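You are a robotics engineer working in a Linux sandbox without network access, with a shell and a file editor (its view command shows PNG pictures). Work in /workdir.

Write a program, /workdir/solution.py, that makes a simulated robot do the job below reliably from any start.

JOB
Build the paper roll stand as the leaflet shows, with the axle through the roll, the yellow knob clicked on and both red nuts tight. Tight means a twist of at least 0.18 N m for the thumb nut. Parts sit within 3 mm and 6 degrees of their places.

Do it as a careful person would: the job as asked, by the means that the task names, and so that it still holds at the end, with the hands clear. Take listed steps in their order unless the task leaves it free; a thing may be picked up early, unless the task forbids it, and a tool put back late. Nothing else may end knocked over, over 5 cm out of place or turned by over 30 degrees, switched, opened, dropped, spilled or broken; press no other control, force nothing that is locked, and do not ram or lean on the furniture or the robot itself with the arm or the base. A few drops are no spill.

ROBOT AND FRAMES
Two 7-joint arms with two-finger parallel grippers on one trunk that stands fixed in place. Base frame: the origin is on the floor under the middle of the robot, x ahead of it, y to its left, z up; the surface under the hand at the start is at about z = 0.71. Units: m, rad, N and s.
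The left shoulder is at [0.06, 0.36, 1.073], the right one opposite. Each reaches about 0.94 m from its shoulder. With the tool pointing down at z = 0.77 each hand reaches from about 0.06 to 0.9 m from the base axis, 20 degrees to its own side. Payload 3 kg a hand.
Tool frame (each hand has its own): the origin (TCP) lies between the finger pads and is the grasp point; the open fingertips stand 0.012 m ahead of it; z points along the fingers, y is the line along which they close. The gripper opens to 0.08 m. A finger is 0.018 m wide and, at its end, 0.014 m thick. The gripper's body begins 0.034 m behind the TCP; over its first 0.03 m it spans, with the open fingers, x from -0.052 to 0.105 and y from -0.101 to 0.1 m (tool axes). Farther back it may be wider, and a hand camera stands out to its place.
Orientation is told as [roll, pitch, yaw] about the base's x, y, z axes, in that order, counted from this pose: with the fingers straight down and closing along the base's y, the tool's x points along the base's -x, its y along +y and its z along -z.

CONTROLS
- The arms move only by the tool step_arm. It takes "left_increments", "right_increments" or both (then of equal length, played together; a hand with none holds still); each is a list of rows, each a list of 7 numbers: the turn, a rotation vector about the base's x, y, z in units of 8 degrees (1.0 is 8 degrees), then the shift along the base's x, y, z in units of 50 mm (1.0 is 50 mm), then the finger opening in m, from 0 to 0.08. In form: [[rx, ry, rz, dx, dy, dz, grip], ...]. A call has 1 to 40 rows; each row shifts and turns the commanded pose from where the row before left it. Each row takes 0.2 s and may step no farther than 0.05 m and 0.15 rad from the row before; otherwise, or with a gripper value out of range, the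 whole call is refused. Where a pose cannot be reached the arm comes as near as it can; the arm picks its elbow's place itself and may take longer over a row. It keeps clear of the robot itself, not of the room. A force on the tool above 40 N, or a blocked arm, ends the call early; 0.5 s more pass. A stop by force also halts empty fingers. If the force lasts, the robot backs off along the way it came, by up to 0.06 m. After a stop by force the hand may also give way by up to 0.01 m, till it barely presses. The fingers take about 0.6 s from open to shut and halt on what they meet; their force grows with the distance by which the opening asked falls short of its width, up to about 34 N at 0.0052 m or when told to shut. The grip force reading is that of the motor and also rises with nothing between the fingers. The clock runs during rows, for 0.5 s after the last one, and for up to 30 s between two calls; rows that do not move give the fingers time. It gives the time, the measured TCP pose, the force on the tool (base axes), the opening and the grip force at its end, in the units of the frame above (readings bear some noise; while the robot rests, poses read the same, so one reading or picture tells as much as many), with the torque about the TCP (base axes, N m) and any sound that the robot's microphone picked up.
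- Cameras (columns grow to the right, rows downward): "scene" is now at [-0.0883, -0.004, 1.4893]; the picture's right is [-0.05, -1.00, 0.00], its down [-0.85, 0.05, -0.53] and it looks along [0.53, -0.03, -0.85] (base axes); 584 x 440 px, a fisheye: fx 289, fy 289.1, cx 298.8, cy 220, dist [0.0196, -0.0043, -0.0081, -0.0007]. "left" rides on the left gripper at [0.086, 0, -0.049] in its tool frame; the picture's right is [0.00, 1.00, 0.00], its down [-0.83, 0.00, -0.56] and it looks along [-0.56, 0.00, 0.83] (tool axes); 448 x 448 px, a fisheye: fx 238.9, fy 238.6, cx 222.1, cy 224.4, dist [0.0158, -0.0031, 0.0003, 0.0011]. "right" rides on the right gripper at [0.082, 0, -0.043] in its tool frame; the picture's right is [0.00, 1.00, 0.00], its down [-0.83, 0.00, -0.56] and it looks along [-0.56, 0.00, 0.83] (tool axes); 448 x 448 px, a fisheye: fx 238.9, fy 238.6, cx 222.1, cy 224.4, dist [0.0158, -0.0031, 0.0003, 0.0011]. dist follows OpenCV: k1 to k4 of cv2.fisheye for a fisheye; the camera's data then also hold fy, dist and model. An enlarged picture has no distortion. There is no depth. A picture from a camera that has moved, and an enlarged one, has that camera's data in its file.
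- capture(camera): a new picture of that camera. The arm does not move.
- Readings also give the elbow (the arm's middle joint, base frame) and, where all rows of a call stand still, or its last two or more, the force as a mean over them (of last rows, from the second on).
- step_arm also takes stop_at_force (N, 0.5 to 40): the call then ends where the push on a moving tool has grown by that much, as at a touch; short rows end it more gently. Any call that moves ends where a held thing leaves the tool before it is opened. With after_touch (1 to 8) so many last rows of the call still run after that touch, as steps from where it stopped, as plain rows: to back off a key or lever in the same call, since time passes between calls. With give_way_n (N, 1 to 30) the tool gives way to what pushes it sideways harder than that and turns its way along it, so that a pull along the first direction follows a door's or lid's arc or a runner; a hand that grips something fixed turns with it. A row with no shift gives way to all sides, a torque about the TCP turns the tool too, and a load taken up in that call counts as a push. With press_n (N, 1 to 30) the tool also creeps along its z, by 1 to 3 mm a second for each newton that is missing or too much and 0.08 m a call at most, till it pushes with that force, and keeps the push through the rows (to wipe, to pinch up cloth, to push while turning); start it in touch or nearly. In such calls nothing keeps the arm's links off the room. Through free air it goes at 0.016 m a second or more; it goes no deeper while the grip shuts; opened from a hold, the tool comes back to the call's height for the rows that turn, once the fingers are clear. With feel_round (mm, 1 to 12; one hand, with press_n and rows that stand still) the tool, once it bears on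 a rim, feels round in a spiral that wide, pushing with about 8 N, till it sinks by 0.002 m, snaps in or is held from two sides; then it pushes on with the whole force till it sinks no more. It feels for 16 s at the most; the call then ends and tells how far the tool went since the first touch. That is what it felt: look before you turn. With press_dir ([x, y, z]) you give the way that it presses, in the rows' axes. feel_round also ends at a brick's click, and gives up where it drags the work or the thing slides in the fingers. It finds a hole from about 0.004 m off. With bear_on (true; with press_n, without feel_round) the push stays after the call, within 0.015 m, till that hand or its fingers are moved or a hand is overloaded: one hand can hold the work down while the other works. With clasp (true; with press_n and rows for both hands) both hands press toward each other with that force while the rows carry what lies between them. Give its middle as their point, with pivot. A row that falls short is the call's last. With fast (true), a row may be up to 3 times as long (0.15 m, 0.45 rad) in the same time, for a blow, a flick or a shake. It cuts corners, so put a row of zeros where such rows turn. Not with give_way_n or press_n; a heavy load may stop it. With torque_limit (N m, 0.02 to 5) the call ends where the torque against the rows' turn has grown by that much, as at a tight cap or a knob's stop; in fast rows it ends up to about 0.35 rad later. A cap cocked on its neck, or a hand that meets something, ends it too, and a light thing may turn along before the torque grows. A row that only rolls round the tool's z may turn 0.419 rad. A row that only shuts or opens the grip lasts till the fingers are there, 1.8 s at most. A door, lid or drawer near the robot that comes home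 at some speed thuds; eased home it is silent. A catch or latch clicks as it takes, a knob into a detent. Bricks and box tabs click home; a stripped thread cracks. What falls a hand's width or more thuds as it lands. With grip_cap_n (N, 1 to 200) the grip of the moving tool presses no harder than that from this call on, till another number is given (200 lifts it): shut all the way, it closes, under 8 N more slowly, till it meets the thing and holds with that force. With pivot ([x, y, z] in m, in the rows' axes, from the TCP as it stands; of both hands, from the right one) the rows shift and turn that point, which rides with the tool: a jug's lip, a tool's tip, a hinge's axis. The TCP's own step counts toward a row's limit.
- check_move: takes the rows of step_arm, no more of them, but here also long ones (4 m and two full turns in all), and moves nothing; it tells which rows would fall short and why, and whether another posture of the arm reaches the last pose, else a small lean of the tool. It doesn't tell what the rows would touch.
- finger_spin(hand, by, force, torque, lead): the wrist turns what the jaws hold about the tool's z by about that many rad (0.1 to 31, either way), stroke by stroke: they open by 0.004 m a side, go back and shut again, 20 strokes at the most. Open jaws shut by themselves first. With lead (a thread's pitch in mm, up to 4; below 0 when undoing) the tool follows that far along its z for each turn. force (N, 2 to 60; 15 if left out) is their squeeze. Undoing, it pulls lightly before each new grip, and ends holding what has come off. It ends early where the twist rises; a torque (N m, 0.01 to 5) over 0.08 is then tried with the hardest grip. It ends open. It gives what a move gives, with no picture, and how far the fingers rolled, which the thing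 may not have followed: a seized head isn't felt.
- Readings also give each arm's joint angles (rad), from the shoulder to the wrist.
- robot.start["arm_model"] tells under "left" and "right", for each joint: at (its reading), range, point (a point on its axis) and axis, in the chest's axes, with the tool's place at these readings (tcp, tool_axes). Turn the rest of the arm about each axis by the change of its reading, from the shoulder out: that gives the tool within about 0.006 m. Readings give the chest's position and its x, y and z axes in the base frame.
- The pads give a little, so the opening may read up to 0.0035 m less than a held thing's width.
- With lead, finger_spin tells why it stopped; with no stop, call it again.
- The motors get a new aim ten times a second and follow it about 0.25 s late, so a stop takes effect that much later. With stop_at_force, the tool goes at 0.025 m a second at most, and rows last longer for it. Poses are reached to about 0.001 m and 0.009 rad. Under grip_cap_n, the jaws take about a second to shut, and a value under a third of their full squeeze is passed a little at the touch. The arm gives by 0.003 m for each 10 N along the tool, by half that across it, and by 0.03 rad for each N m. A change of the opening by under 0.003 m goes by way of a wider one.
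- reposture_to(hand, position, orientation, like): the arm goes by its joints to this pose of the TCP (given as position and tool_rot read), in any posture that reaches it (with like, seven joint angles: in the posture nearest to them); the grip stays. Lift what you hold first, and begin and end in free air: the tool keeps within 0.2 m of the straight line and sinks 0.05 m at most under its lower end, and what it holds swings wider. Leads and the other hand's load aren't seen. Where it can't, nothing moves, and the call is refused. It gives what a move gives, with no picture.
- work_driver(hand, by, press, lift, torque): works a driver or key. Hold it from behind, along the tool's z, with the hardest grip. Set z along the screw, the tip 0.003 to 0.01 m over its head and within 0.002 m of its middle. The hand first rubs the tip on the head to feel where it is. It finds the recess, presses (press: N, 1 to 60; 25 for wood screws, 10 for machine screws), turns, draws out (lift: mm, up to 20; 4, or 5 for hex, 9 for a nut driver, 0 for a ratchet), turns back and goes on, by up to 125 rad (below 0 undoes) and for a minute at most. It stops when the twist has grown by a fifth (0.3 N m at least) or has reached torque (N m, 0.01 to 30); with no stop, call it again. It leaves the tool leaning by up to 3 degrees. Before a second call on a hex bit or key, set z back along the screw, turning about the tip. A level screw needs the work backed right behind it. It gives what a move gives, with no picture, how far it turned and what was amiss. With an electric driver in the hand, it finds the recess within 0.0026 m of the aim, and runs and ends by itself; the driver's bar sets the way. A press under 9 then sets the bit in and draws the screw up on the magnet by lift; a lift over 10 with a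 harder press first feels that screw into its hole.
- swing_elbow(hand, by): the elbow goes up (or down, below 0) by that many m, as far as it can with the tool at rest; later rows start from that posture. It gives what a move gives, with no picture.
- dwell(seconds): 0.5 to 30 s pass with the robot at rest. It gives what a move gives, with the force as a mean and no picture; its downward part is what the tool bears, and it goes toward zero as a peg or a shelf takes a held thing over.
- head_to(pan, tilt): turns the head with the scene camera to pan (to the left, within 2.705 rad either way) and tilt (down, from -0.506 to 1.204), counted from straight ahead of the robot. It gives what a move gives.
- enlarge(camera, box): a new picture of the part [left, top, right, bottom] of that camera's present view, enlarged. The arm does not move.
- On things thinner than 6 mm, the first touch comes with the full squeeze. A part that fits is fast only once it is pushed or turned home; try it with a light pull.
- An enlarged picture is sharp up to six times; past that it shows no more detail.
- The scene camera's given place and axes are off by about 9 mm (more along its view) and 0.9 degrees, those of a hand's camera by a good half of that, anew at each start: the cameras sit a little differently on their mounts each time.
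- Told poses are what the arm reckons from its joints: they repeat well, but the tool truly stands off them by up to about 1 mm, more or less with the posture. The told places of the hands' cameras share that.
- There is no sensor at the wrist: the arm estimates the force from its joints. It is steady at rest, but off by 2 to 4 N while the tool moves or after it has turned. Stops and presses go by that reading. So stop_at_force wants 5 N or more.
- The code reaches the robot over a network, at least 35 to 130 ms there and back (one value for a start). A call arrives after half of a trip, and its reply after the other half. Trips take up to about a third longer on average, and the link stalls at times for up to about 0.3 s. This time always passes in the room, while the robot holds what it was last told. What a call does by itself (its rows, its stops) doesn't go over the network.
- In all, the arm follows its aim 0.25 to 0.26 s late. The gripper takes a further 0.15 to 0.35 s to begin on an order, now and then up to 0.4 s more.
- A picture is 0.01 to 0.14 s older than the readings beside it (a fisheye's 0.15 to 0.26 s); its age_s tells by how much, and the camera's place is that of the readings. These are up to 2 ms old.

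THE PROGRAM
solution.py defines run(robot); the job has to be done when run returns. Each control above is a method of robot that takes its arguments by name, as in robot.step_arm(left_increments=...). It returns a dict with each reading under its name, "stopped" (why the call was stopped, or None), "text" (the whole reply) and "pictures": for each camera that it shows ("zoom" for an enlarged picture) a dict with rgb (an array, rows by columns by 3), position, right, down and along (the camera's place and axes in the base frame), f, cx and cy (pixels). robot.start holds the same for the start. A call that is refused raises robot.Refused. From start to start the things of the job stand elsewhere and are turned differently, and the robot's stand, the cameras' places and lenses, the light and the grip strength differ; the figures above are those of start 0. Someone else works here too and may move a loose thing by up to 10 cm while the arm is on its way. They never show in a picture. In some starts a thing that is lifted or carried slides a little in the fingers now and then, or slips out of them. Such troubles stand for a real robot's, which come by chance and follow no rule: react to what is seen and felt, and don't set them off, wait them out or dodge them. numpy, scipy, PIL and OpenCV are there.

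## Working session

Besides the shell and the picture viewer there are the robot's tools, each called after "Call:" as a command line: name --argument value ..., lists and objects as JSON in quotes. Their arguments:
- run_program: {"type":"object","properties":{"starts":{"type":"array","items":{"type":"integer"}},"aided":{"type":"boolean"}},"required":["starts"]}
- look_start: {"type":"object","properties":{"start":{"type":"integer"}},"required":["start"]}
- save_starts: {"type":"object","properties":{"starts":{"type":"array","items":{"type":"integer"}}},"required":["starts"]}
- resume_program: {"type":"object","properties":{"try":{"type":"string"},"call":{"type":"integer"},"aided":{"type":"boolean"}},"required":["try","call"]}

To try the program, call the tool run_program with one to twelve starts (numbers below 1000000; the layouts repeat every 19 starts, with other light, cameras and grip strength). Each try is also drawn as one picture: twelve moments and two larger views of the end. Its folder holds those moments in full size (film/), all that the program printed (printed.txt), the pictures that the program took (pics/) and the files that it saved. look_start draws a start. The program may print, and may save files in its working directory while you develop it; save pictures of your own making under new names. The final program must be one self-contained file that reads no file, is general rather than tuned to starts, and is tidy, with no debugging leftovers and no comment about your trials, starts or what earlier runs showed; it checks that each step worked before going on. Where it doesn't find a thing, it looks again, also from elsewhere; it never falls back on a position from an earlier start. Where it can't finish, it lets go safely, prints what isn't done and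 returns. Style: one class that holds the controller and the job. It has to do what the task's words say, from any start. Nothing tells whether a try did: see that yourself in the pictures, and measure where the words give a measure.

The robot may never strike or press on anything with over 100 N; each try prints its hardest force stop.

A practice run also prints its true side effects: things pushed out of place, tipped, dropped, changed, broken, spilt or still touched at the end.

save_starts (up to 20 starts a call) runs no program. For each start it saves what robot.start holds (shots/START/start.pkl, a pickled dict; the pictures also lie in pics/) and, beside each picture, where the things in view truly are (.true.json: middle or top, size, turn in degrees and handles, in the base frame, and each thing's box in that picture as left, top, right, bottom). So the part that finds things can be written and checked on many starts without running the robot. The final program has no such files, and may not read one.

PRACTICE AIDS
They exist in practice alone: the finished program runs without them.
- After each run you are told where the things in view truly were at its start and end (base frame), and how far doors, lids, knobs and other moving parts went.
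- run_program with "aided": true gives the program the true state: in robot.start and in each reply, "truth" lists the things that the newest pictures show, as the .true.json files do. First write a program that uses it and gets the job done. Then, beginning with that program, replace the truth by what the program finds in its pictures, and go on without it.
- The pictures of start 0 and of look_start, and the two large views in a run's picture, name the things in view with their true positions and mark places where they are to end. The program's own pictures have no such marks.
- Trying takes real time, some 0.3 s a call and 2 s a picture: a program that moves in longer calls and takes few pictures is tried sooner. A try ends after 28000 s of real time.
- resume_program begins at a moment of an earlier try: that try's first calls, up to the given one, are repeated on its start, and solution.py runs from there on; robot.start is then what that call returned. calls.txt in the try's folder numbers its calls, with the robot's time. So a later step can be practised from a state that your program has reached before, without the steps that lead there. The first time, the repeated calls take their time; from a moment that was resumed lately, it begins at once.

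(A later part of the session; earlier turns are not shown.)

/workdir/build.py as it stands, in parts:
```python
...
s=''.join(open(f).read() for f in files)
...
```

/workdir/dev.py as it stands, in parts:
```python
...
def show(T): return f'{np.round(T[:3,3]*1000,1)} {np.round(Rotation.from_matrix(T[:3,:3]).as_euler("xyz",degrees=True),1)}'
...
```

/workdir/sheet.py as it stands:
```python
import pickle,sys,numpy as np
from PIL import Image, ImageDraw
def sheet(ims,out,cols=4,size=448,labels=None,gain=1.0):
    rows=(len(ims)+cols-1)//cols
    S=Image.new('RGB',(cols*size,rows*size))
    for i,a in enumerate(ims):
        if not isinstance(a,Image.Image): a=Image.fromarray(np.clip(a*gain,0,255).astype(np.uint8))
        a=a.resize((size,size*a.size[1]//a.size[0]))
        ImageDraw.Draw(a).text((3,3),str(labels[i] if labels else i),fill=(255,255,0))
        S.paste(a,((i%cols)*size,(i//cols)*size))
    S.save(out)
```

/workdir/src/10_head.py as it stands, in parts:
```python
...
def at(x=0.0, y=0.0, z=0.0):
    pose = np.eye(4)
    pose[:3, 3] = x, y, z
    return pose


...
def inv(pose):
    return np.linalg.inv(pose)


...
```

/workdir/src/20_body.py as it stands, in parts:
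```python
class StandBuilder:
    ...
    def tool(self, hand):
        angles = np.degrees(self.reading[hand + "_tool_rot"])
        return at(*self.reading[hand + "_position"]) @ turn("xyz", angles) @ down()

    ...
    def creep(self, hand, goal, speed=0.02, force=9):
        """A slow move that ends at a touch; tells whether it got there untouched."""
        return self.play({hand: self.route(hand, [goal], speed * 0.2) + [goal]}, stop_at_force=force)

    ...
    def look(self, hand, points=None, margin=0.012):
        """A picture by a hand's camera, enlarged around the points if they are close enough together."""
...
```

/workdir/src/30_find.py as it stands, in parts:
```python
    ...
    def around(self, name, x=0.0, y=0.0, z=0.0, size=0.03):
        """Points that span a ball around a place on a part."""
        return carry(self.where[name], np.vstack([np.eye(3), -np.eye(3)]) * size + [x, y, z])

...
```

```bash
cd /workdir && cat src/30_find.py src/40_job.py
```

```text
    # ------------------------------------------------------------ finding

    def ground(self, name, pose):
        """The height at which a loose part would rest at this place."""
        if name.rstrip("12") not in ("nut", "knob"):
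            return TABLE + shape_of(name).rest
        for support, floor in (("board", 0.02), ("small tray", 0.004), ("large tray", 0.004)):
            if support in self.where:
                offset = carry(inv(self.where[support]), pose[:3, 3])
                if (np.abs(offset[:2]) < shape_of(support).solids[0].half[:2] - 0.008).all():
                    return TABLE + floor
        return TABLE

    def spot(self, view, name, middle, reach):
        """Looks for a loose part in a picture; tells whether it is there."""
        self.where.pop(name, None)
        others = [(shape_of(other).solids, inv(pose)) for other, pose in self.where.items()
                  if "tray" not in other and other not in self.riders(name)]
        found = []
        for rank, pose in enumerate(self.candidates(view, name, middle, reach)):
            self.where[name] = raised(pose, self.ground(name, pose))
            spread = doubt(6, 6, 0.5, 0.2, 0.2, 2) if name == "board" or "tray" in name else doubt(6, 6, 3, 1, 2, 2)
            share = self.fit([view], {name: spread}, 0.010)[name] + 0.12 * ("tray" in name)
            pose = self.where.pop(name)
            centre = carry(pose, [centre_of(name)])
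            free = "tray" in name or all(distance(solids, carry(back, centre))[0] > 0.007 for solids, back in others)
            if free and share > SEEN and self.evidence[0].seen > 0.4:
                found.append((share - 0.01 * rank, pose))
        if found:
            self.where[name] = max(found, key=lambda item: item[0])[1]
            self.follow(self.where)
        return bool(found)

    def search(self, *names):
        """Looks over the table, from one place after another, until these parts are found."""
        missing = list(names)
        first = [hand for hand in HANDS if not self.held[hand]]
        if not any(name.rstrip("12") in ("fork", "nut", "knob") for name in names):
            first.reverse()
        for x, y, yaw in ((0.42, 0.36, 0), (0.58, 0.33, 0), (0.48, 0.08, -20), (0.4, 0.5, -60), (0.62, 0.1, -90)):
            for hand in reversed(first):
                self.go(hand, at(x, y * SIDE[hand], TABLE + 0.35) @ down(yaw * SIDE[hand], 15))
                view = self.look(hand)
                missing = [name for name in missing if not self.spot(view, name, view.told[:2, 3] + [0.1, 0], 0.45)]
                self.park(hand)
                if not missing:
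                    return
        raise RuntimeError(f"the {missing[0]} is not to be seen")

    def calibrate(self):
        """Finds how the cameras truly sit on the hands, from three views of the board by each."""
        views = []
        for hand in HANDS:
            for reach, yaw, tilt in ((0.34, 0, 16), (0.27, -85, 38), (0.27, 35, 34)):
                poses = [self.facing(hand, self.where["board"][:3, 3], reach, yaw * SIDE[hand], tilt + more)
                         for more in (0, 10, 20)]
                self.go(hand, poses[self.choose(hand, poses)])
                views.append(self.look(hand, self.corners("board"), 0.025))
            self.park(hand)
        if self.fit(views, {"board": doubt(8, 8, 1, 0.2, 0.2, 3)}, 0.02, calibrate=True)["board"] < SEEN:
            raise RuntimeError("the board does not show alike in all pictures")

    def measure(self, cameras, spreads, search=0.006):
        """Measures parts anew; each has to be about where it is expected. cameras: each hand's points of interest."""
        if "board" in spreads:
            self.where["board"] = raised(level(self.where["board"]), TABLE + 0.02)
        before = dict(self.where), dict(self.in_hand)
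        views = [self.look(hand, points) for hand, points in cameras.items()]
        for scale in (1, 2.5):
            shares = self.fit(views, {name: spread * scale for name, spread in spreads.items()}, search * scale)
            if min(shares.values()) > SEEN - 0.1 / scale:
                return
            self.where, self.in_hand = dict(before[0]), dict(before[1])
        self.doubted.add(min(shares, key=shares.get))
        raise RuntimeError(f"the {min(shares, key=shares.get)} is not where it was")

    def watch(self, hand, point, yaws, reach=0.28, tilt=50):
        """Brings a free hand's camera to look at a point, with the first of these headings that it can take."""
        poses = [self.facing(hand, point, reach + more, yaw, tilt) for more in (0, 0.06) for yaw in yaws]
        self.go(hand, poses[self.choose(hand, poses, room=0.03)])

    def around(self, name, x=0.0, y=0.0, z=0.0, size=0.03):
        """Points that span a ball around a place on a part."""
        return carry(self.where[name], np.vstack([np.eye(3), -np.eye(3)]) * size + [x, y, z])

    # ------------------------------------------------------------ handling

    def close_on(self, hand, name, width):
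        self.set_grip(hand, 0.0)
        if not -0.006 < self.opening(hand) - width < 0.003:
            self.set_grip(hand, min(width + 0.02, OPEN))
            self.doubted.add(name)
            raise RuntimeError(f"the fingers did not close on the {name} as they should")
        if not shape_of(name).period:
            self.where[name] = at(*self.where[name][:3, 3]) @ turn("z", yaw_of(self.tool(hand) @ down()))
        self.held[hand], self.in_hand[hand] = name, inv(self.tool(hand)) @ self.where[name]

    def let_go(self, hand, extra=0.016):
        self.held[hand] = None
        self.set_grip(hand, min(self.opening(hand) + extra, OPEN))

    def take(self, hand, name, grasps, width, spread=LYING):
        """Grips a part by the first of the grasps, given in its frame, that the hand is free to use."""
        self.set_grip(hand, min(width + 0.018, OPEN))
        grasp = grasps[self.choose(hand, [self.where[name] @ grasp for grasp in grasps], [name])]
        self.go(hand, self.where[name] @ grasp @ at(z=-0.07))
        self.measure({hand: self.corners(name)}, {name: spread})
        self.move(hand, self.where[name] @ grasp @ at(z=-0.028), speed=0.1)
        self.measure({hand: self.corners(name)}, {name: spread / 2})
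        self.move(hand, self.where[name] @ grasp @ at(z=-0.024), settle=0)
        if not self.creep(hand, self.where[name] @ grasp):
            self.doubted.add(name)
            raise RuntimeError(f"the {hand} hand met something on its way to the {name}")
        self.close_on(hand, name, width)

    def line_up(self, hand, target, others, cameras, precision=0.0004):
        """Brings the held part to the pose that target() gives, measuring it against the other parts."""
        name = self.held[hand]
        for attempt in range(5):
            self.measure(cameras, {name: doubt(2, 2, 2, 2, 2, 2) / (1 + attempt), **others})
            off, angle = apart(self.where[name], target())
            if off < precision * (1 + attempt / 2) and angle < 0.5 * (1 + attempt / 2):
                return
            self.move(hand, target() @ inv(self.where[name]) @ self.aim[hand], speed=0.05, settle=3)
        raise RuntimeError(f"the {name} cannot be lined up")

    # ------------------------------------------------------------ the job

    def survey(self):
        for hand in HANDS:
            self.park(hand)
        self.search("board")
        self.calibrate()
        self.search("small tray", "fork1", "fork2", "knob", "nut1", "nut2")
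        self.search("large tray", "ledge", "bar", "axle", "roll")

    def hand_over(self, name):
        """The right hand offers a side piece so that the left can grip it from its forked end."""
        offer = at(0.45, -0.04, TABLE + 0.16) @ turn("z", 90) @ turn("y", -45)
        offer = offer @ turn("x", 0 if self.where[name][2, 2] > 0 else 180)
        grasp = FORK_GRASPS[0 if self.where[name][2, 2] > 0 else 1]
        self.go("right", offer @ inv(self.in_hand["right"]))
        self.set_grip("left", 0.074)
        self.go("left", self.where[name] @ grasp @ at(z=-0.06))
        self.measure({"left": self.corners(name)}, {name: LOOSE})
        self.move("left", self.where[name] @ grasp @ at(z=-0.035), speed=0.1)
        if not self.creep("left", self.where[name] @ grasp):
            raise RuntimeError("the left hand bumped into the side piece")
        self.close_on("left", name, 0.054)
        self.let_go("right")
        self.move("right", self.aim["right"] @ at(z=-0.08))
        self.park("right")

    def mount_fork(self, name):
        if self.held["left"] != name:
            if self.held["right"] != name:
                lying = turn("x", 0 if self.where[name][2, 2] > 0 else 180)
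                self.take("right", name, [lying @ at(0.016, 0, 0.0085) @ down()], 0.054)
            self.hand_over(name)
        taken = [seat[0, 3] for seat in self.riders("board").values()]
        slots = [at(x, SLOT_Y * MM) for x in (-SLOT_X * MM, SLOT_X * MM) if x not in taken]
        slots.sort(key=lambda slot: apart(self.where["board"] @ slot, at(0.06, 0.36, TABLE))[0])
        seats = [slot @ turn("z", yaw) @ turn("y", -90) for slot in slots for yaw in (0, 180)]
        poses = [self.where["board"] @ seat @ at(0.019) @ inv(self.in_hand["left"]) for seat in seats]
        order = sorted(range(len(seats)), key=lambda i: (i // 2, self.heading("left", poses[i])[2]))
        seat = seats[order[self.choose("left", [poses[i] for i in order], ["board"])]]

        def target(gap=0.019):
            return self.where["board"] @ seat @ at(gap)

        self.go("left", target(0.035) @ inv(self.in_hand["left"]))
        self.measure({"left": self.corners("board")}, {name: LOOSE, "board": BOARD})
        self.move("left", target() @ inv(self.in_hand["left"]), speed=0.05)
        self.line_up("left", target, {"board": BOARD / 2}, {"left": self.corners(name)})
        self.press("left", 10, 2.4)
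        if self.where[name][2, 3] - target(0)[2, 3] > 0.012:
            self.press("left", 12, feel_round=4)
        self.press("left", 12, 1)
        if self.where[name][2, 3] - target(0)[2, 3] > 0.002:
            raise RuntimeError(f"the {name} does not go down into its slot")
        self.let_go("left")
        self.move("left", self.aim["left"] @ at(z=-0.04))
        self.measure({"left": self.corners(name)}, {name: LOOSE / 2, "board": BOARD / 2})
        print('seated', show(inv(target(0)) @ self.where[name]))
        self.mounted[name] = "board", seat

    def put_aside(self, name):
        """Moves a nut or the knob to the most open place on the small tray."""
        others = np.vstack([self.corners(other) for other in self.where if other != name and "tray" not in other])
        places = [self.where["small tray"] @ at(x, y, 0.004) for x in np.linspace(-0.06, 0.06, 5)
                  for y in np.linspace(-0.06, 0.06, 5)]
        place = max(places, key=lambda p: np.linalg.norm(others - p[:3, 3], axis=1).min())
        if self.held["right"] != name:
            self.where[name] = at(*self.where[name][:3, 3])
            self.take("right", name, [at(z=0.016) @ down(yaw) for yaw in YAWS], 0.028)
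        poses = [at(*place[:3, 3]) @ turn("z", yaw) @ inv(self.in_hand["right"]) for yaw in YAWS]
        self.go("right", poses[self.choose("right", poses, ["small tray"])] @ at(z=-0.012))
        self.press("right", 5, 1.4)
        self.let_go("right")
        self.move("right", self.aim["right"] @ at(z=-0.05))

    def plan_slide(self):
        """A way for the board to lie crosswise between the trays, studs toward the robot, and what is in it."""
        board, footprint = self.where["board"], [box(-150, 150, -75, 75, -99, 99)]
        walls = np.vstack([self.corners(name) for name in ("large tray", "small tray", "ledge")])[::3]
        small = np.array([self.where[name][:3, 3] for name in SMALL])
        depth = self.where["large tray"][0, 3]
        middle = (self.corners("large tray")[:, 1].min() + self.corners("small tray")[:, 1].max()) / 2
        plans = []
        for x, y, yaw, early in product(depth + np.arange(-0.09, 0.02, 0.015), middle + np.arange(-0.05, 0.051, 0.01),
                                        (-90, -80, -100), (1.0, 3.0)):
            shift, angle = np.array([x, y, board[2, 3]]) - board[:3, 3], wrap(yaw - yaw_of(board))
            way = [at(*shift * min(t * early, 1)) @ board @ turn("z", angle * max(1 - (1 - t) * (1 + early) / 2, 0))
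                   for t in np.linspace(0, 1, 25)]
            gaps = np.array([distance(footprint, carry(inv(pose), np.vstack([small, walls]))) for pose in way[2::2]])
            hindering = [name for name, gap in zip(SMALL, gaps.min(0)) if gap < 0.03]
            cost = (-10 * min(gaps[:, len(SMALL):].min(), 0.02) + 0.02 * len(hindering) + 0.001 * abs(yaw + 90)
                    + 0.3 * abs(x - depth + 0.02) + 0.1 * abs(y - middle) + 5 * max(self.stretch(way[-1]) - 0.74, 0))
            plans.append((cost, way, hindering))
        return min(plans, key=lambda plan: plan[0])[1:]

    @staticmethod
    def stretch(board):
        """How far the left arm has to reach for the farther slot."""
        slots = carry(board, [[s * SLOT_X * MM, SLOT_Y * MM, 0] for s in (-1, 1)])
        return np.linalg.norm(slots[:, :2] - [0.06, 0.36], axis=1).max()

    def turn_board(self):
        """Slides the board round by its mounted side piece, so that both hands can work on the axle's ends."""
        for _ in range(3):
            if abs(wrap(yaw_of(self.where["board"]) + 90)) < 18 and self.stretch(self.where["board"]) < 0.765:
                return
            way, hindering = self.plan_slide()
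            for name in hindering:
                self.put_aside(name)
            self.park("right")
            name, seat = next(iter(self.riders("board").items()))
            lengths = []
            for grasp in FORK_GRASPS:
                yaws = np.array([self.heading("left", pose @ seat @ grasp)[::2] for pose in way])
                free = (yaws[:, 1] < WRIST) & (np.abs(np.diff(yaws[:, 0], prepend=yaws[0, 0])) < 90)
                lengths.append(np.cumprod(free).sum())
            self.take("left", name, [FORK_GRASPS[np.argmax(lengths)]], 0.054, LOOSE / 2)
            grip = inv(way[0]) @ at(z=0.0005) @ self.aim["left"]
            route = self.route("left", [pose @ grip for pose in way[:max(lengths)]], 0.012)
            arrived = self.play({"left": route + route[-1:] * 2}, stop_at_force=16)
            self.where["board"] = self.where[name] @ inv(seat)
            self.let_go("left")
            self.move("left", self.aim["left"] @ at(z=-0.09))
            self.measure({"left": self.corners("board")}, {"board": BOARD * 2}, 0.012)
            if not arrived:
                raise RuntimeError("the board caught on something")
        raise RuntimeError("the board does not come round")

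    def thread_roll(self):
        """Slides the axle through the roll as that lies on its tray, sighting along it."""
        if self.held["left"] != "axle":
            self.watch("left", self.where["roll"][:3, 3], [-90, -60, 0], 0.24, 30)
            self.measure({"left": self.corners("roll")}, {"roll": LYING})
            self.take("left", "axle", [at(-0.0115, 0, 0.002) @ down(0, -12)], 0.028)
        if self.where["roll"][1, 0] > 0:
            self.where["roll"] = self.where["roll"] @ turn("z", 180)

        def target(tip=-0.115, drop=0.0):
            """The axle in line with the roll, its tip at that place along it."""
            return level(self.where["roll"]) @ at(tip - AXLE, 0, -drop)

        self.go("left", target(-0.125) @ inv(self.in_hand["left"]))
        self.measure({"left": None}, {"axle": doubt(3, 0.5, 3, 1, 3, 0.5)}, 0.01)
        self.move("left", target() @ inv(self.in_hand["left"]), speed=0.05)
        self.line_up("left", target, {"roll": doubt(0.5, 1, 1, 0.2, 0.2, 0.2)},
                     {"left": self.around("axle", 0.1, size=0.02)}, 0.0008)
        if not self.creep("left", target(0.12) @ inv(target()) @ self.aim["left"], 0.04):
            raise RuntimeError("the axle does not go through the roll")
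        self.measure({"left": self.around("axle", 0.02, size=0.04)},
                     {"axle": LOOSE / 3, "roll": doubt(4, 1, 1, 0.2, 0.2, 0.2)})
        self.creep("left", target(AXLE - 0.125, 0.003) @ inv(self.in_hand["left"]))
        self.let_go("left")
        self.move("left", self.aim["left"] @ at(z=-0.08))
        self.measure({"left": self.corners("axle")}, {"axle": LOOSE / 2, "roll": LYING / 2})
        self.where["roll"] = level(self.where["roll"])
        print('threaded', show(inv(level(self.where["roll"])) @ self.where["axle"]))
        self.mounted["axle"] = "roll", at(carry(inv(self.where["roll"]), self.where["axle"][:3, 3])[0], 0, -0.0035)

    def mount_roll(self):
        if self.held["left"] != "roll":
            if "axle" not in self.mounted:
                self.thread_roll()
            self.take("left", "roll", [at(0.015, 0, 0.003) @ down(), at(-0.015, 0, 0.003) @ down(180)], 0.056)

        def target(height=0.129):
            """The roll over the stand, with equal room to the side piece for its end and for the axle's head."""
            shift = np.clip(-(self.mounted["axle"][1][0, 3] + 0.125) / 2, -0.002, 0.002)
            return self.where["board"] @ at(shift, SLOT_Y * MM, height)

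        self.go("left", target() @ inv(self.in_hand["left"]))
        self.watch("right", carry(self.where["board"], [0.06, 0.035, 0.07]), [45, 60, 30, 75], 0.3, 52)
        both = np.vstack([self.corners(name) for name in ("axle", "fork1", "fork2")])
        self.line_up("left", target, {"board": BOARD / 2}, {"left": None, "right": both}, 0.0007)
        if not self.creep("left", target(AXLE_Z - 0.002) @ inv(target()) @ self.aim["left"]):
            raise RuntimeError("the axle does not go down into the side pieces")
        self.let_go("left")
        self.move("left", self.aim["left"] @ at(z=-0.07))
        self.where["axle"] = self.where["axle"] @ at(z=0.005)
        del self.mounted["axle"]
        self.measure({"left": None, "right": both}, {"roll": LOOSE / 2, "axle": LOOSE / 2, "board": BOARD / 2})
        for name, height in (("axle", AXLE_Z), ("roll", AXLE_Z - 0.0035)):
            print(name, show(inv(self.where["board"]) @ self.where[name]))
            self.mounted[name] = "board", at(carry(inv(self.where["board"]), self.where[name][:3, 3])[0], SLOT_Y * MM, height)
        self.park("right")

    def mount_knob(self):
        self.park("left")
        if self.held["right"] != "knob":
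            self.where["knob"] = at(*self.where["knob"][:3, 3])
            self.take("right", "knob", [at(z=0.017) @ down(yaw, -15) for yaw in YAWS], 0.028)

        def target(gap=0.01):
            return level(self.where["axle"]) @ at(AXLE + gap) @ turn("y", 90)

        self.go("right", at(z=0.04) @ target(0.03) @ inv(self.in_hand["right"]))
        self.move("right", target(0.02) @ inv(self.in_hand["right"]), speed=0.1)
        facing = yaw_of(self.where["board"]) + 90
        self.watch("left", target()[:3, 3], [facing, facing - 10, facing + 10], 0.27, 58)
        tip = self.around("axle", AXLE + 0.012, size=0.035)
        self.measure({"right": None, "left": tip}, {"knob": LOOSE, "board": BOARD})
        self.line_up("right", target, {"axle": doubt(2, 0.7, 0.7, 0.1, 0.1, 0.1)}, {"right": tip, "left": tip})
        self.mark('knob0')
        self.take("left", "axle", [at(-0.0165) @ down(0, -30)], 0.028, doubt(2, 0.5, 0.5, 0.1, 0.1, 0.1))
        head = carry(inv(self.where["board"]), self.where["axle"][:3, 3])[0]
        along = self.where["board"][:3, 0]
        self.creep("left", at(*along * (-0.1215 - head)) @ self.aim["left"])
        self.mark('knob1')
        for i in range(14):
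            self.creep("right", at(*along * -0.002) @ self.aim["right"], 0.005, 30)
            print(i, self.tool('left')[:3,3]*1000, self.reading['left_contact_force'])
        self.look("right", tip)
```

```bash
cd /workdir && cat build.py dev.py t.py off.py o5.py fs.py; ls runs runs/013* runs/010*
```

```text
"build.py            -> final solution.py;  build.py MAIN.py [mark.pkl] -> dev build (optionally resuming from a saved state)"
import sys,glob,base64,zlib,pickle
files=sorted(glob.glob('/workdir/src/[0-9]*.py'))
if len(sys.argv)>1: files=[f for f in files if not f.endswith('90_run.py')]
s=''.join(open(f).read() for f in files)
if len(sys.argv)>1:
    s+='\n'+open('/workdir/dev.py').read()+'\n'+open('/workdir/'+sys.argv[1]).read()
    if len(sys.argv)>2:
        d=open(sys.argv[2],'rb').read(); s+=f'\nSTATE={base64.b64encode(zlib.compress(d))!r}\n'; print('resume at call',pickle.loads(d)['calls'])
open('/workdir/solution.py','w').write(s)

# ---- development hooks
import pickle, time, traceback, base64, zlib
np.set_printoptions(precision=2, suppress=True, linewidth=170)
def show(T): return f'{np.round(T[:3,3]*1000,1)} {np.round(Rotation.from_matrix(T[:3,:3]).as_euler("xyz",degrees=True),1)}'
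def overlay(view, evidence):
    im=np.clip(view.rgb*min(2.0,150/np.percentile(view.rgb,75)),0,255).astype(np.uint8).copy()
    for e in evidence:
        if e.view is view:
            for u,t in zip(e.pixels,e.trust): cv2.circle(im,(int(u[0]*16),int(u[1]*16)),14,(0,255,0) if t>.5 else (255,0,255),-1,cv2.LINE_AA,4)
    return im
STATE=None
class Spy:
    def __init__(s,r): s.r=r; s.start=r.start; s.Refused=r.Refused; s.n=0; s.loud=True
    def __getattr__(s,k):
        f=getattr(s.r,k)
        def g(**a):
            s.n+=1
            r=f(**a)
            opts={x:y for x,y in a.items() if 'increments' not in x}
            if k not in('capture','enlarge','check_move') and (opts or r.get('stopped') or 'Sound' in r['text'] or 'sound' in r['text'] or 'click' in r['text'] or 'out of reach' in r['text']):
                hs=[h for h in HANDS if h+'_increments' in a or a.get('hand')==h]
                extra=[l for l in r['text'].split('\n') if not l.startswith(('left_','right_','time_s','chest','head pan','truth','left joints','right joints'))]
                print(f' #{s.n} t={r["time_s"]:.0f} {k} {opts}',*[f'{h[0]} {np.array(r[h+"_position"])*1000} F{np.array(r[h+"_contact_force"]).round(1)} T{np.array(r[h+"_wrist_torque"])} o{r[h+"_opening"]*1000:.1f}' for h in hs],' '.join(extra)[:400])
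            return r
        return g
class Dev(StandBuilder):
    views=[]; n=0; quiet=False; fits=[]
    def __init__(self,robot):
        robot=Spy(robot)
        if STATE:
            self.__dict__.update(pickle.loads(zlib.decompress(base64.b64decode(STATE)))); robot.n=self.calls
            self.robot=robot
        else: super().__init__(robot)
    def mark(self,label):
        d={k:v for k,v in self.__dict__.items() if k not in('robot','evidence')}; d['calls']=self.robot.n
        d['lens']={h:{k:v for k,v in l.items() if k!='rgb'} for h,l in self.lens.items()}
        d['reading']={k:v for k,v in self.reading.items() if k not in('pictures','text','arm_model')}
        pickle.dump(d,open(f'mark_{label}.pkl','wb')); print(f'== {label} call {self.robot.n} t={self.reading["time_s"]:.0f}')
    def look(self,*a,**k):
        v=super().look(*a,**k); v.index=len(self.views); self.views.append(v); return v
    def spot(self,view,name,*a,**k):
        self.quiet=True; r=super().spot(view,name,*a,**k); self.quiet=False
        print(' spot',name,'view',view.index,show(self.where[name]) if r else None); return r
    def fit(self,views,spreads,*a,**k):
        before=dict(self.where); corr=dict(self.correction); self.evidence=[]
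        r=super().fit(views,spreads,*a,**k)
        if not self.quiet:
            Dev.n+=1
            print(f' fit {Dev.n} #{self.robot.n} v{[v.index for v in views]}',' | '.join(f'{n} {r[n]:.2f} {show(inv(before[n])@self.where[n])}' for n in r))
            cv2.imwrite(f'fit{Dev.n:03d}.jpg',np.hstack([overlay(v,self.evidence) for v in views])[:,:,::-1])
            self.fits.append(dict(views=[v.index for v in views],spreads=spreads,a=a,k=k,where=before,corr=corr,mounted=dict(self.mounted)))
        return r
    def dump(self):
        for v in self.views:
            v.contrast=None; v.lens={k:x for k,x in v.lens.items() if k!='rgb'}; v.rgb=cv2.imencode('.jpg',v.rgb,[1,97,cv2.IMWRITE_JPEG_SAMPLING_FACTOR,cv2.IMWRITE_JPEG_SAMPLING_FACTOR_444])[1]
        pickle.dump(dict(views=self.views,fits=self.fits,where=self.where,corr=self.correction,mount=self.mount),open('log.pkl','wb'))
def run(robot):
    s=Dev(robot)
    try: main(s)
    except Exception: traceback.print_exc(limit=-4,file=__import__('sys').stdout)
    s.dump()
def main(s):
    s.mount_knob(); s.mark('knob')
"offline helpers: load source + logs"
import glob,pickle,json,sys,types
exec(''.join(open(f).read() for f in sorted(glob.glob('/workdir/src/[0-9]*.py')))+'\n'+open('/workdir/dev.py').read())
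from sheet import sheet
START=pickle.load(open('/workdir/shots/0/start.pkl','rb'))
def load(path):
    l=pickle.load(open(path+'/log.pkl','rb'))
    for v in l['views']:
        if v.rgb.ndim<3: v.rgb=cv2.imdecode(v.rgb,1)
        v.contrast=contrast_image(v.rgb)
    s=StandBuilder(types.SimpleNamespace(start=START))
    return s,l
def refit(s,l,n,spreads=None):
    f=l['fits'][n-1]; s.where=dict(f['where']); s.correction=dict(f['corr']); s.mounted=dict(f.get('mounted',{}))
    return s.fit([l['views'][i] for i in f['views']],spreads or f['spreads'],*f['a'],**f['k'])
def truth(n):
    T={}
    for c in ('left','right','scene'):
        cur=json.load(open(f'/workdir/shots/{n%19}/pics/000_{c}.true.json'))['things']
        for t in cur: T[(t['name'],tuple(t['centre']))]=t
    return list(T.values())
def tune(name,make,p,cases,steps=(.6,.3,.15)):
    "coordinate descent on shape parameters; cases = [(run,[fit numbers])]"
    L=[(load('runs/'+r),ns) for r,ns in cases]
    def score(p):
        SHAPES[name].solids=make(**p); tot=0
        for (s,l),ns in L:
            for n in ns:
                refit(s,l,n)
                for e in s.evidence:
                    if e.name.startswith(name): tot+=(e.strength*np.exp(-.5*(e.places/np.maximum(1,.00025*e.scale)[:,None])**2)).max(1)@e.length/e.length.sum()
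        return tot
    best=score(p); print(name,round(best,3),p)
    for st in steps:
        for k in p:
            for sg in (1,-1):
                moved=False
                while (sc:=score(q:={**p,k:round(p[k]+sg*st,2)}))>best: best,p,moved=sc,q,True
                if moved: break
        print(name,round(best,3),p)
exec(open('off.py').read())
ims=[]
for r,ns in [a.split(':') for a in sys.argv[1:]]:
    s,l=load('runs/'+r)
    for n in map(int,ns.split(',')):
        t0=time.time(); q=refit(s,l,n); f=l['fits'][n-1]
        print(r,n,f'{time.time()-t0:.2f}s',' | '.join(f'{k} {q[k]:.2f} {show(inv(f["where"][k])@s.where[k])}' for k in q))
        ims+=[overlay(l['views'][i],s.evidence) for i in f['views']]
sheet(ims,'tmp/a.png',min(4,len(ims)),448)
"fs.py RUN n1 n2 ... -> tmp/a.png of fit overlays"
import sys,cv2,numpy as np
from sheet import sheet
ims=[];lab=[]
for n in sys.argv[2:]:
    im=cv2.imread(f'runs/{sys.argv[1]}/fit{int(n):03d}.jpg')[:,:,::-1]
    for i in range(im.shape[1]//448): ims.append(im[:,i*448:i*448+448]); lab.append(n)
sheet(ims,'tmp/a.png',min(4,len(ims)),448,lab)
runs:
002_start0
003_start0
004_start0
005_start0
006_start0
006_start11
006_start13
006_start16
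006_start3
006_start9
007_start0
008_start0
009_start0
010_start0
011_start0
012_start0
013_start0

runs/010_start0:
calls.txt
film
film.png
fit001.jpg
fit002.jpg
fit003.jpg
fit004.jpg
fit005.jpg
fit006.jpg
fit007.jpg
fit008.jpg
fit009.jpg
fit010.jpg
fit011.jpg
fit012.jpg
fit013.jpg
fit014.jpg
fit015.jpg
fit016.jpg
fit017.jpg
fit018.jpg
fit019.jpg
fit020.jpg
fit021.jpg
fit022.jpg
log.pkl
mark_knob.pkl
mark_knob0.pkl
mark_roll.pkl
mark_thread.pkl
pics
printed.txt
solution.py

runs/013_start0:
calls.txt
film
film.png
fit001.jpg
fit002.jpg
fit003.jpg
fit004.jpg
fit005.jpg
fit006.jpg
fit007.jpg
fit008.jpg
log.pkl
pics
printed.txt
solution.py
```

View /workdir/start0/pics/000_scene.png

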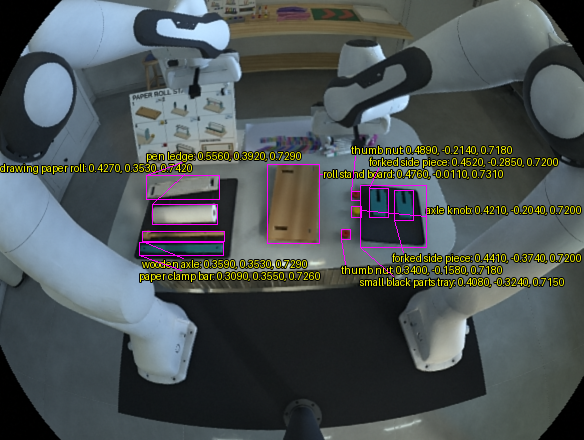

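```bash
cd /workdir && cat runs/013_start0/printed.txt | cut -c1-260 | tail -20; tail -30 runs/010_start0/printed.txt | cut -c1-260; python3 fs.py 013_start0 3 4 5 6
```

```text
 #179 t=286 step_arm {'stop_at_force': 9} r [ 422.1 -203.   725.4] F[-2.1  1.1 -0.8] T[-0.13 -0.18 -0.15] o46.0 
 fit 3 #188 v[2, 3] knob 0.75 [-1.7 -0.7 -0.2] [ 2.7 -1.6 -0. ] | board 0.77 [-1.9 -1.   0.4] [0.1 0.2 0.1]
 fit 4 #190 v[4, 5] knob 0.71 [ 0.6 -0.2  0. ] [-0.7  0.2 -0. ] | axle 0.62 [ 2.1 -0.1 -0.6] [0.  0.1 0.1]
 fit 5 #194 v[6, 7] knob 0.73 [-0.7  0.6  0.4] [0.1 0.3 0. ] | axle 0.66 [ 0.2 -0.1  1.2] [-0.  -0.1  0.1]
 fit 6 #197 v[8, 9] knob 0.70 [ 0.2 -0.2  0.1] [ 0.3 -0.3 -0. ] | axle 0.69 [-0.  -0.5  0.1] [0.  0.1 0. ]
 fit 7 #200 v[10, 11] knob 0.72 [-0.4  0.2 -0.2] [0.1 0.5 0. ] | axle 0.35 [ 1.  -0.   0.6] [ 0.  -0.1 -0. ]
 fit 8 #200 v[10, 11] knob 0.71 [-0.4  0.1 -0.2] [0.1 0.5 0. ] | axle 0.46 [ 1.6 -0.7  1.5] [0.  0.2 0.1]
Traceback (most recent call last):
  File "solution.py", line 1120, in main
    s.mount_knob(); s.mark('knob')
    ~~~~~~~~~~~~^^
  File "solution.py", line 1044, in mount_knob
    self.line_up("right", target, {"axle": doubt(2, 0.7, 0.7, 0.1, 0.1, 0.1)}, {"right": tip, "left": tip})
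    ~~~~~~~~~~~~^^^^^^^^^^^^^^^^^^^^^^^^^^^^^^^^^^^^^^^^^^^^^^^^^^^^^^^^^^^^^^^^^^^^^^^^^^^^^^^^^^^^^^^^^^^
  File "solution.py", line 837, in line_up
    self.measure(cameras, {name: doubt(2, 2, 2, 2, 2, 2) / (1 + attempt), **others})
    ~~~~~~~~~~~~^^^^^^^^^^^^^^^^^^^^^^^^^^^^^^^^^^^^^^^^^^^^^^^^^^^^^^^^^^^^^^^^^^^^
  File "solution.py", line 792, in measure
    raise RuntimeError(f"the {min(shares, key=shares.get)} is not where it was")
RuntimeError: the axle is not where it was
 fit 7 #133 v[6] axle 0.87 [ 0.1 -0.1  0.2] [-0. -0.  0.] | roll 0.62 [-0.2 -0.4 -0.2] [-0.   0.1 -0. ]
 fit 8 #133 v[6] axle 0.80 [ 1.9 -0.2 -0.1] [ 0.  -0.3 -0. ] | roll 0.63 [-0.5 -0.6 -0.3] [0.  0.1 0. ]
 fit 9 #135 v[7] axle 0.87 [-0.5  0.2  0. ] [0.  0.3 0. ] | roll 0.64 [ 0.2 -0.3 -0. ] [-0.   0.1 -0.3]
 #136 t=229 step_arm {'stop_at_force': 9} l [429.5 507.5 744.3] F[ 0.1  2.2 -0.5] T[-0.23  0.19  0.27] o26.7 
 fit 10 #137 v[8] axle 0.80 [-0.3 -0.5 -0.1] [ 0.  -0.2 -0.5] | roll 0.80 [ 0.6  0.9 -0.6] [-0.  -0.2  0.4]
 #138 t=231 step_arm {'stop_at_force': 9} l [430.9 490.2 740.5] F[-1.   0.2 -0.5] T[-0.17 -0.24 -0.12] o26.7 
 fit 11 #142 v[9] axle 0.81 [-0.2 -0.3 -0.2] [-0.  -0.5  0.2] | roll 0.85 [-0.3  0.6  0.4] [-0.  -0.1  0.2]
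threaded [-126.     0.5   -3.7] [-0.  -0.5 -0.2]
== thread call 142 t=234
 fit 12 #146 v[10] roll 0.92 [0.6 0.3 0.2] [-0.   0.  -0.1]
 fit 13 #148 v[11] roll 0.92 [-1.9  0.  -0.3] [-0.  -0.2  0. ]
 #150 t=244 step_arm {'stop_at_force': 9} l [427.4 339.2 744.9] F[-0.5  0.2  0.5] T[ 0.09 -0.24  0.  ] o73.7 
 fit 14 #156 v[12, 13] roll 0.89 [1.8 0.4 0.3] [-0.   0.1 -0. ] | board 0.87 [-0.9 -0.3 -0.4] [-0.  -0.   0.1]
 fit 15 #160 v[14, 15] roll 0.89 [-0.3 -0.1 -0. ] [-0.  0.  0.] | board 0.86 [-0.1 -0.3 -0.4] [-0.  -0.1 -0. ]
 fit 16 #163 v[16, 17] roll 0.88 [ 0.1  0.3 -0.3] [ 0.  -0.1 -0.1] | board 0.86 [-0.1  0.1 -0.3] [-0.1 -0.   0. ]
 #164 t=264 step_arm {'stop_at_force': 9} l [491.  -23.5 775.8] F[-2.4  0.8 -2.3] T[ 0.09 -0.17  0.03] o55.5 
 fit 17 #168 v[18, 19] roll 0.88 [-0.5 -0.8 -1.1] [ 0.  -0.2  0.1] | axle 0.74 [-2.8 -0.4  0.1] [0.  1.6 1.6] | board 0.83 [ 0.5  0.3 -0.4] [-0.1 -0.1  0.1]
axle [-128.2   35.1   45. ] [-0.2  1.8  1.5]
roll [ 0.1 34.3 41.7] [-0.2  0.  -0. ]
== roll call 169 t=270
 fit 18 #174 v[20] knob 0.68 [ 1.   2.6 -1.1] [ 0.5 -0.1 -0. ]
 fit 19 #176 v[21] knob 0.66 [ 0.2 -0.   0.1] [ 0.  0. -0.]
 #178 t=282 step_arm {'stop_at_force': 9} r [ 421.1 -202.7  726.5] F[ 0.5  2.1 -1. ] T[-0.02  0.09 -0.02] o46.0 
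 fit 20 #183 v[22] axle 0.83 [ 2.  -0.7 -0.4] [ 0.  -0.3 -0.1]
 fit 21 #185 v[23] axle 0.88 [ 0.1 -0.1 -0.1] [ 0.  -0.1  0.1]
 #187 t=293 step_arm {'stop_at_force': 9} l [484.1 133.9 773. ] F[-0.5 -0.8 -0.2] T[ 0.09 -0.23 -0.16] o46.5 
 #189 t=295 step_arm {'stop_at_force': 9} l [484.9 130.9 773.1] F[-0.8  1.  -0.5] T[ 0.08 -0.17  0.11] o26.7 
== knob0 call 192 t=307
 fit 22 #193 v[24] knob 0.73 [-2.9  0.8 -0.3] [0.8 0.3 0. ] | board 0.84 [-1.3 -0.  -0.2] [-0.1  0.   0. ]
== knob call 193 t=307
```

View /workdir/tmp/a.png

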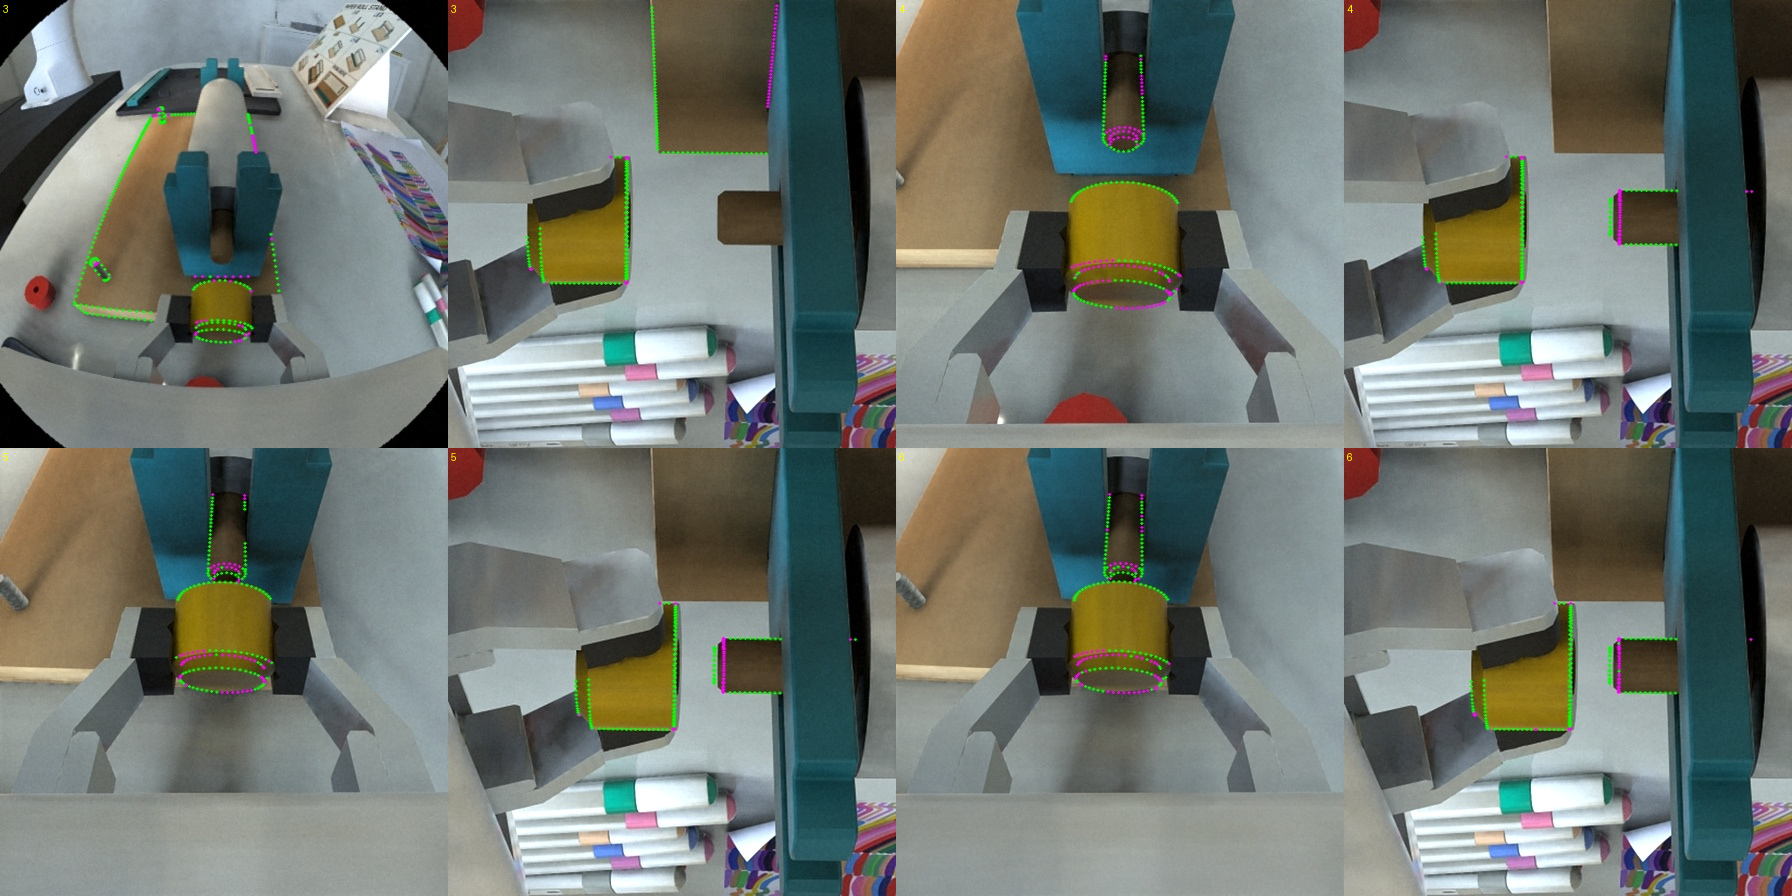

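```bash
cd /workdir && cat > t.py <<'EOF'
def main(s):
    print(s.held, show(inv(s.where['board'])@s.where['knob']), show(inv(s.where['board'])@s.where['axle']))
    along = s.where["board"][:3, 0]
    for i in range(16):
        s.creep("right", at(*along * -0.002) @ s.aim["right"], 0.005, 30)
        print(i, s.tool('left')[:3,3]*1000, s.reading['left_contact_force'], s.reading['stopped'])
        if i in (5,10,15): s.look("right", s.around('knob',size=.04))
    print(s.reading['text'])
EOF
python3 build.py t.py runs/010_start0/mark_knob0.pkl
```

```text
resume at call 192
```

Call:
resume_program --try "010_start0" --call 192

```text
start 0: the program ran to its end; ended at 326 s after 19 calls; force stops 0; side effects: roll axle is still touched; roll knob is still touched; picture: runs/014_start0/film.png
truly, at the start (base frame, m): roll stand board middle [0.476, -0.011, 0.731], turned -7.0 degrees; forked side piece middle [0.452, -0.285, 0.72], turned -62.0 degrees; forked side piece middle [0.441, -0.374, 0.72], turned -62.0 degrees; wooden axle middle [0.359, 0.353, 0.729], turned 179.0 degrees; drawing paper roll middle [0.427, 0.353, 0.742], turned 179.0 degrees; pen ledge middle [0.556, 0.392, 0.729], turned 95.0 degrees; paper clamp bar middle [0.309, 0.355, 0.726], turned -91.0 degrees; thumb nut middle [0.34, -0.158, 0.718], turned 0.0 degrees; thumb nut middle [0.489, -0.214, 0.718], turned -143.0 degrees; axle knob middle [0.421, -0.204, 0.72], turned 9.0 degrees; pine green marker cap middle [0.737, -0.291, 0.826], turned -74.0 degrees; small black parts tray middle [0.408, -0.324, 0.715], turned -99.0 degrees; emerald green marker cap middle [0.683, -0.147, 0.716], turned -77.0 degrees; salmon marker cap middle [0.749, -0.28, 0.829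], turned -101.0 degrees; rose pink marker cap middle [0.697, -0.139, 0.716], turned -79.0 degrees; yellow marker cap middle [0.762, -0.272, 0.825], turned -96.0 degrees
truly, at the end (base frame, m): roll stand board middle [0.455, -0.011, 0.731], turned -87.0 degrees; forked side piece middle [0.496, -0.124, 0.77], turned 93.0 degrees; forked side piece middle [0.486, 0.106, 0.77], turned 92.0 degrees; wooden axle middle [0.491, -0.006, 0.775], turned 3.0 degrees; drawing paper roll middle [0.491, -0.011, 0.771], turned -178.0 degrees; pen ledge middle [0.556, 0.392, 0.729], turned 95.0 degrees; paper clamp bar middle [0.31, 0.355, 0.726], turned -91.0 degrees; thumb nut middle [0.34, -0.158, 0.718], turned 0.0 degrees; axle knob middle [0.497, -0.144, 0.775], turned -178.0 degrees; emerald green marker cap middle [0.683, -0.147, 0.716], turned -77.0 degrees; small black parts tray middle [0.409, -0.324, 0.715], turned -99.0 degrees; rose pink marker cap middle [0.697, -0.139, 0.716], turned -79.0 degrees; emerald green marker middle [0.695, -0.201, 0.716], turned -79.0 degrees; peach marker cap middle [0.714, -0.158, 0.716], turned -77.0 degrees; rose pink marker middle [0.708, -0.193, 0.716], turned -77.0 degrees; large black parts tray middle [0.434, 0.353, 0.719], turned -91.0 degrees
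 1.1 -2.7] T[0.15 0.07 0.01] o26.7 
5 [485.  130.8 773. ] [0.5, 0.4, 0.2] None
 #200 t=315 step_arm {'stop_at_force': 30} r [ 498.4 -165.5  773.7] F[-0.1 -1.3  0.1] T[ 0.05 -0.07  0.03] o26.7 
6 [485.  130.8 773. ] [0.9, 0.5, 0.4] None
 #201 t=316 step_arm {'stop_at_force': 30} r [ 498.5 -164.   773.8] F[ 0.4  0.2 -1.1] T[0.14 0.05 0.06] o26.7 
7 [485.  130.8 773. ] [0.7, 0.5, 0.7] None
 #202 t=317 step_arm {'stop_at_force': 30} r [ 498.6 -161.5  774. ] F[0.4 2.  1.1] T[-0.21  0.04  0.03] o26.7 
8 [485.  130.8 773. ] [0.7, 0.4, 0.3] None
 #203 t=318 step_arm {'stop_at_force': 30} r [ 498.4 -159.5  773.9] F[-0.1 -1.6  0.3] T[0.05 0.04 0.06] o26.7 
9 [485.  130.8 773. ] [0.3, 0.5, -0.2] None
 #204 t=320 step_arm {'stop_at_force': 30} r [ 498.5 -157.9  773.9] F[-0.6 -1.  -0.3] T[ 0.07 -0.02  0.02] o26.7 
10 [485.  130.8 773. ] [0.6, 0.3, -0.1] None
 #206 t=321 step_arm {'stop_at_force': 30} r [ 498.3 -155.9  773.9] F[-1.3  1.  -0.9] T[ 0.08 -0.03 -0.08] o26.7 
11 [485.  130.8 773. ] [0.7, -0.2, -0.1] None
 #207 t=322 step_arm {'stop_at_force': 30} r [ 498.2 -153.9  774.1] F[-0.9 -1.1 -1.4] T[ 0.12 -0.09 -0.06] o26.7 
12 [485.  130.7 773. ] [0.5, -0.8, -0.3] None
 #208 t=323 step_arm {'stop_at_force': 30} r [ 498.2 -152.2  774.1] F[ 1.6 -0.5  0.6] T[-0.05  0.06  0.2 ] o26.7 
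13 [485.  130.8 773. ] [0.7, -0.4, -0.5] None
 #209 t=324 step_arm {'stop_at_force': 30} r [ 497.9 -150.8  774.1] F[-3.6 -2.9 -0.3] T[ 0.18 -0.02 -0.05] o26.7 heard: snap
14 [485.1 131.2 773.1] [1.0, 1.5, -0.6] None
 #210 t=326 step_arm {'stop_at_force': 30} r [ 498.  -150.1  774.2] F[-0.4 -4.8  1.1] T[-0.04  0.04  0.33] o26.7 
15 [485.3 132.1 773.3] [1.0, 2.5, -0.6] None
time_s: 325.6
left_position: [0.4853, 0.1321, 0.7733]
left_tool_rot: [-0.003, -0.522, -1.529]
left_contact_force: [1.0, 2.5, -0.6]
left_wrist_torque: [0.15, 0.1, -0.02]
left_opening: 0.0267
left_grasp_force: 33.9
left_joint angles: [0.614, 0.447, -0.147, 2.37, 1.491, 0.511, -2.445]
left_elbow: [0.2391, 0.249, 1.3231]
right_position: [0.498, -0.1501, 0.7742]
right_tool_rot: [-0.002, 1.3, -1.524]
right_contact_force: [-0.4, -4.8, 1.1]
right_wrist_torque: [-0.04, 0.04, 0.33]
right_opening: 0.0267
right_grasp_force: 33.9
right_joint angles: [0.337, 0.696, -0.257, 2.243, 1.634, 1.447, 0.234]
right_elbow: [0.3159, -0.292, 1.2641]
right joints allow a turn about the tool's z of: [1.745, -3.84]
chest position: [-0.0002, 0.0002, 1.073]
chest axes: [[1.0, 0.0, 0.0], [0.0, 1.0, 0.0], [0.0, 0.0, 1.0]]
head pan, tilt: [-0.054, 1.011]
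```

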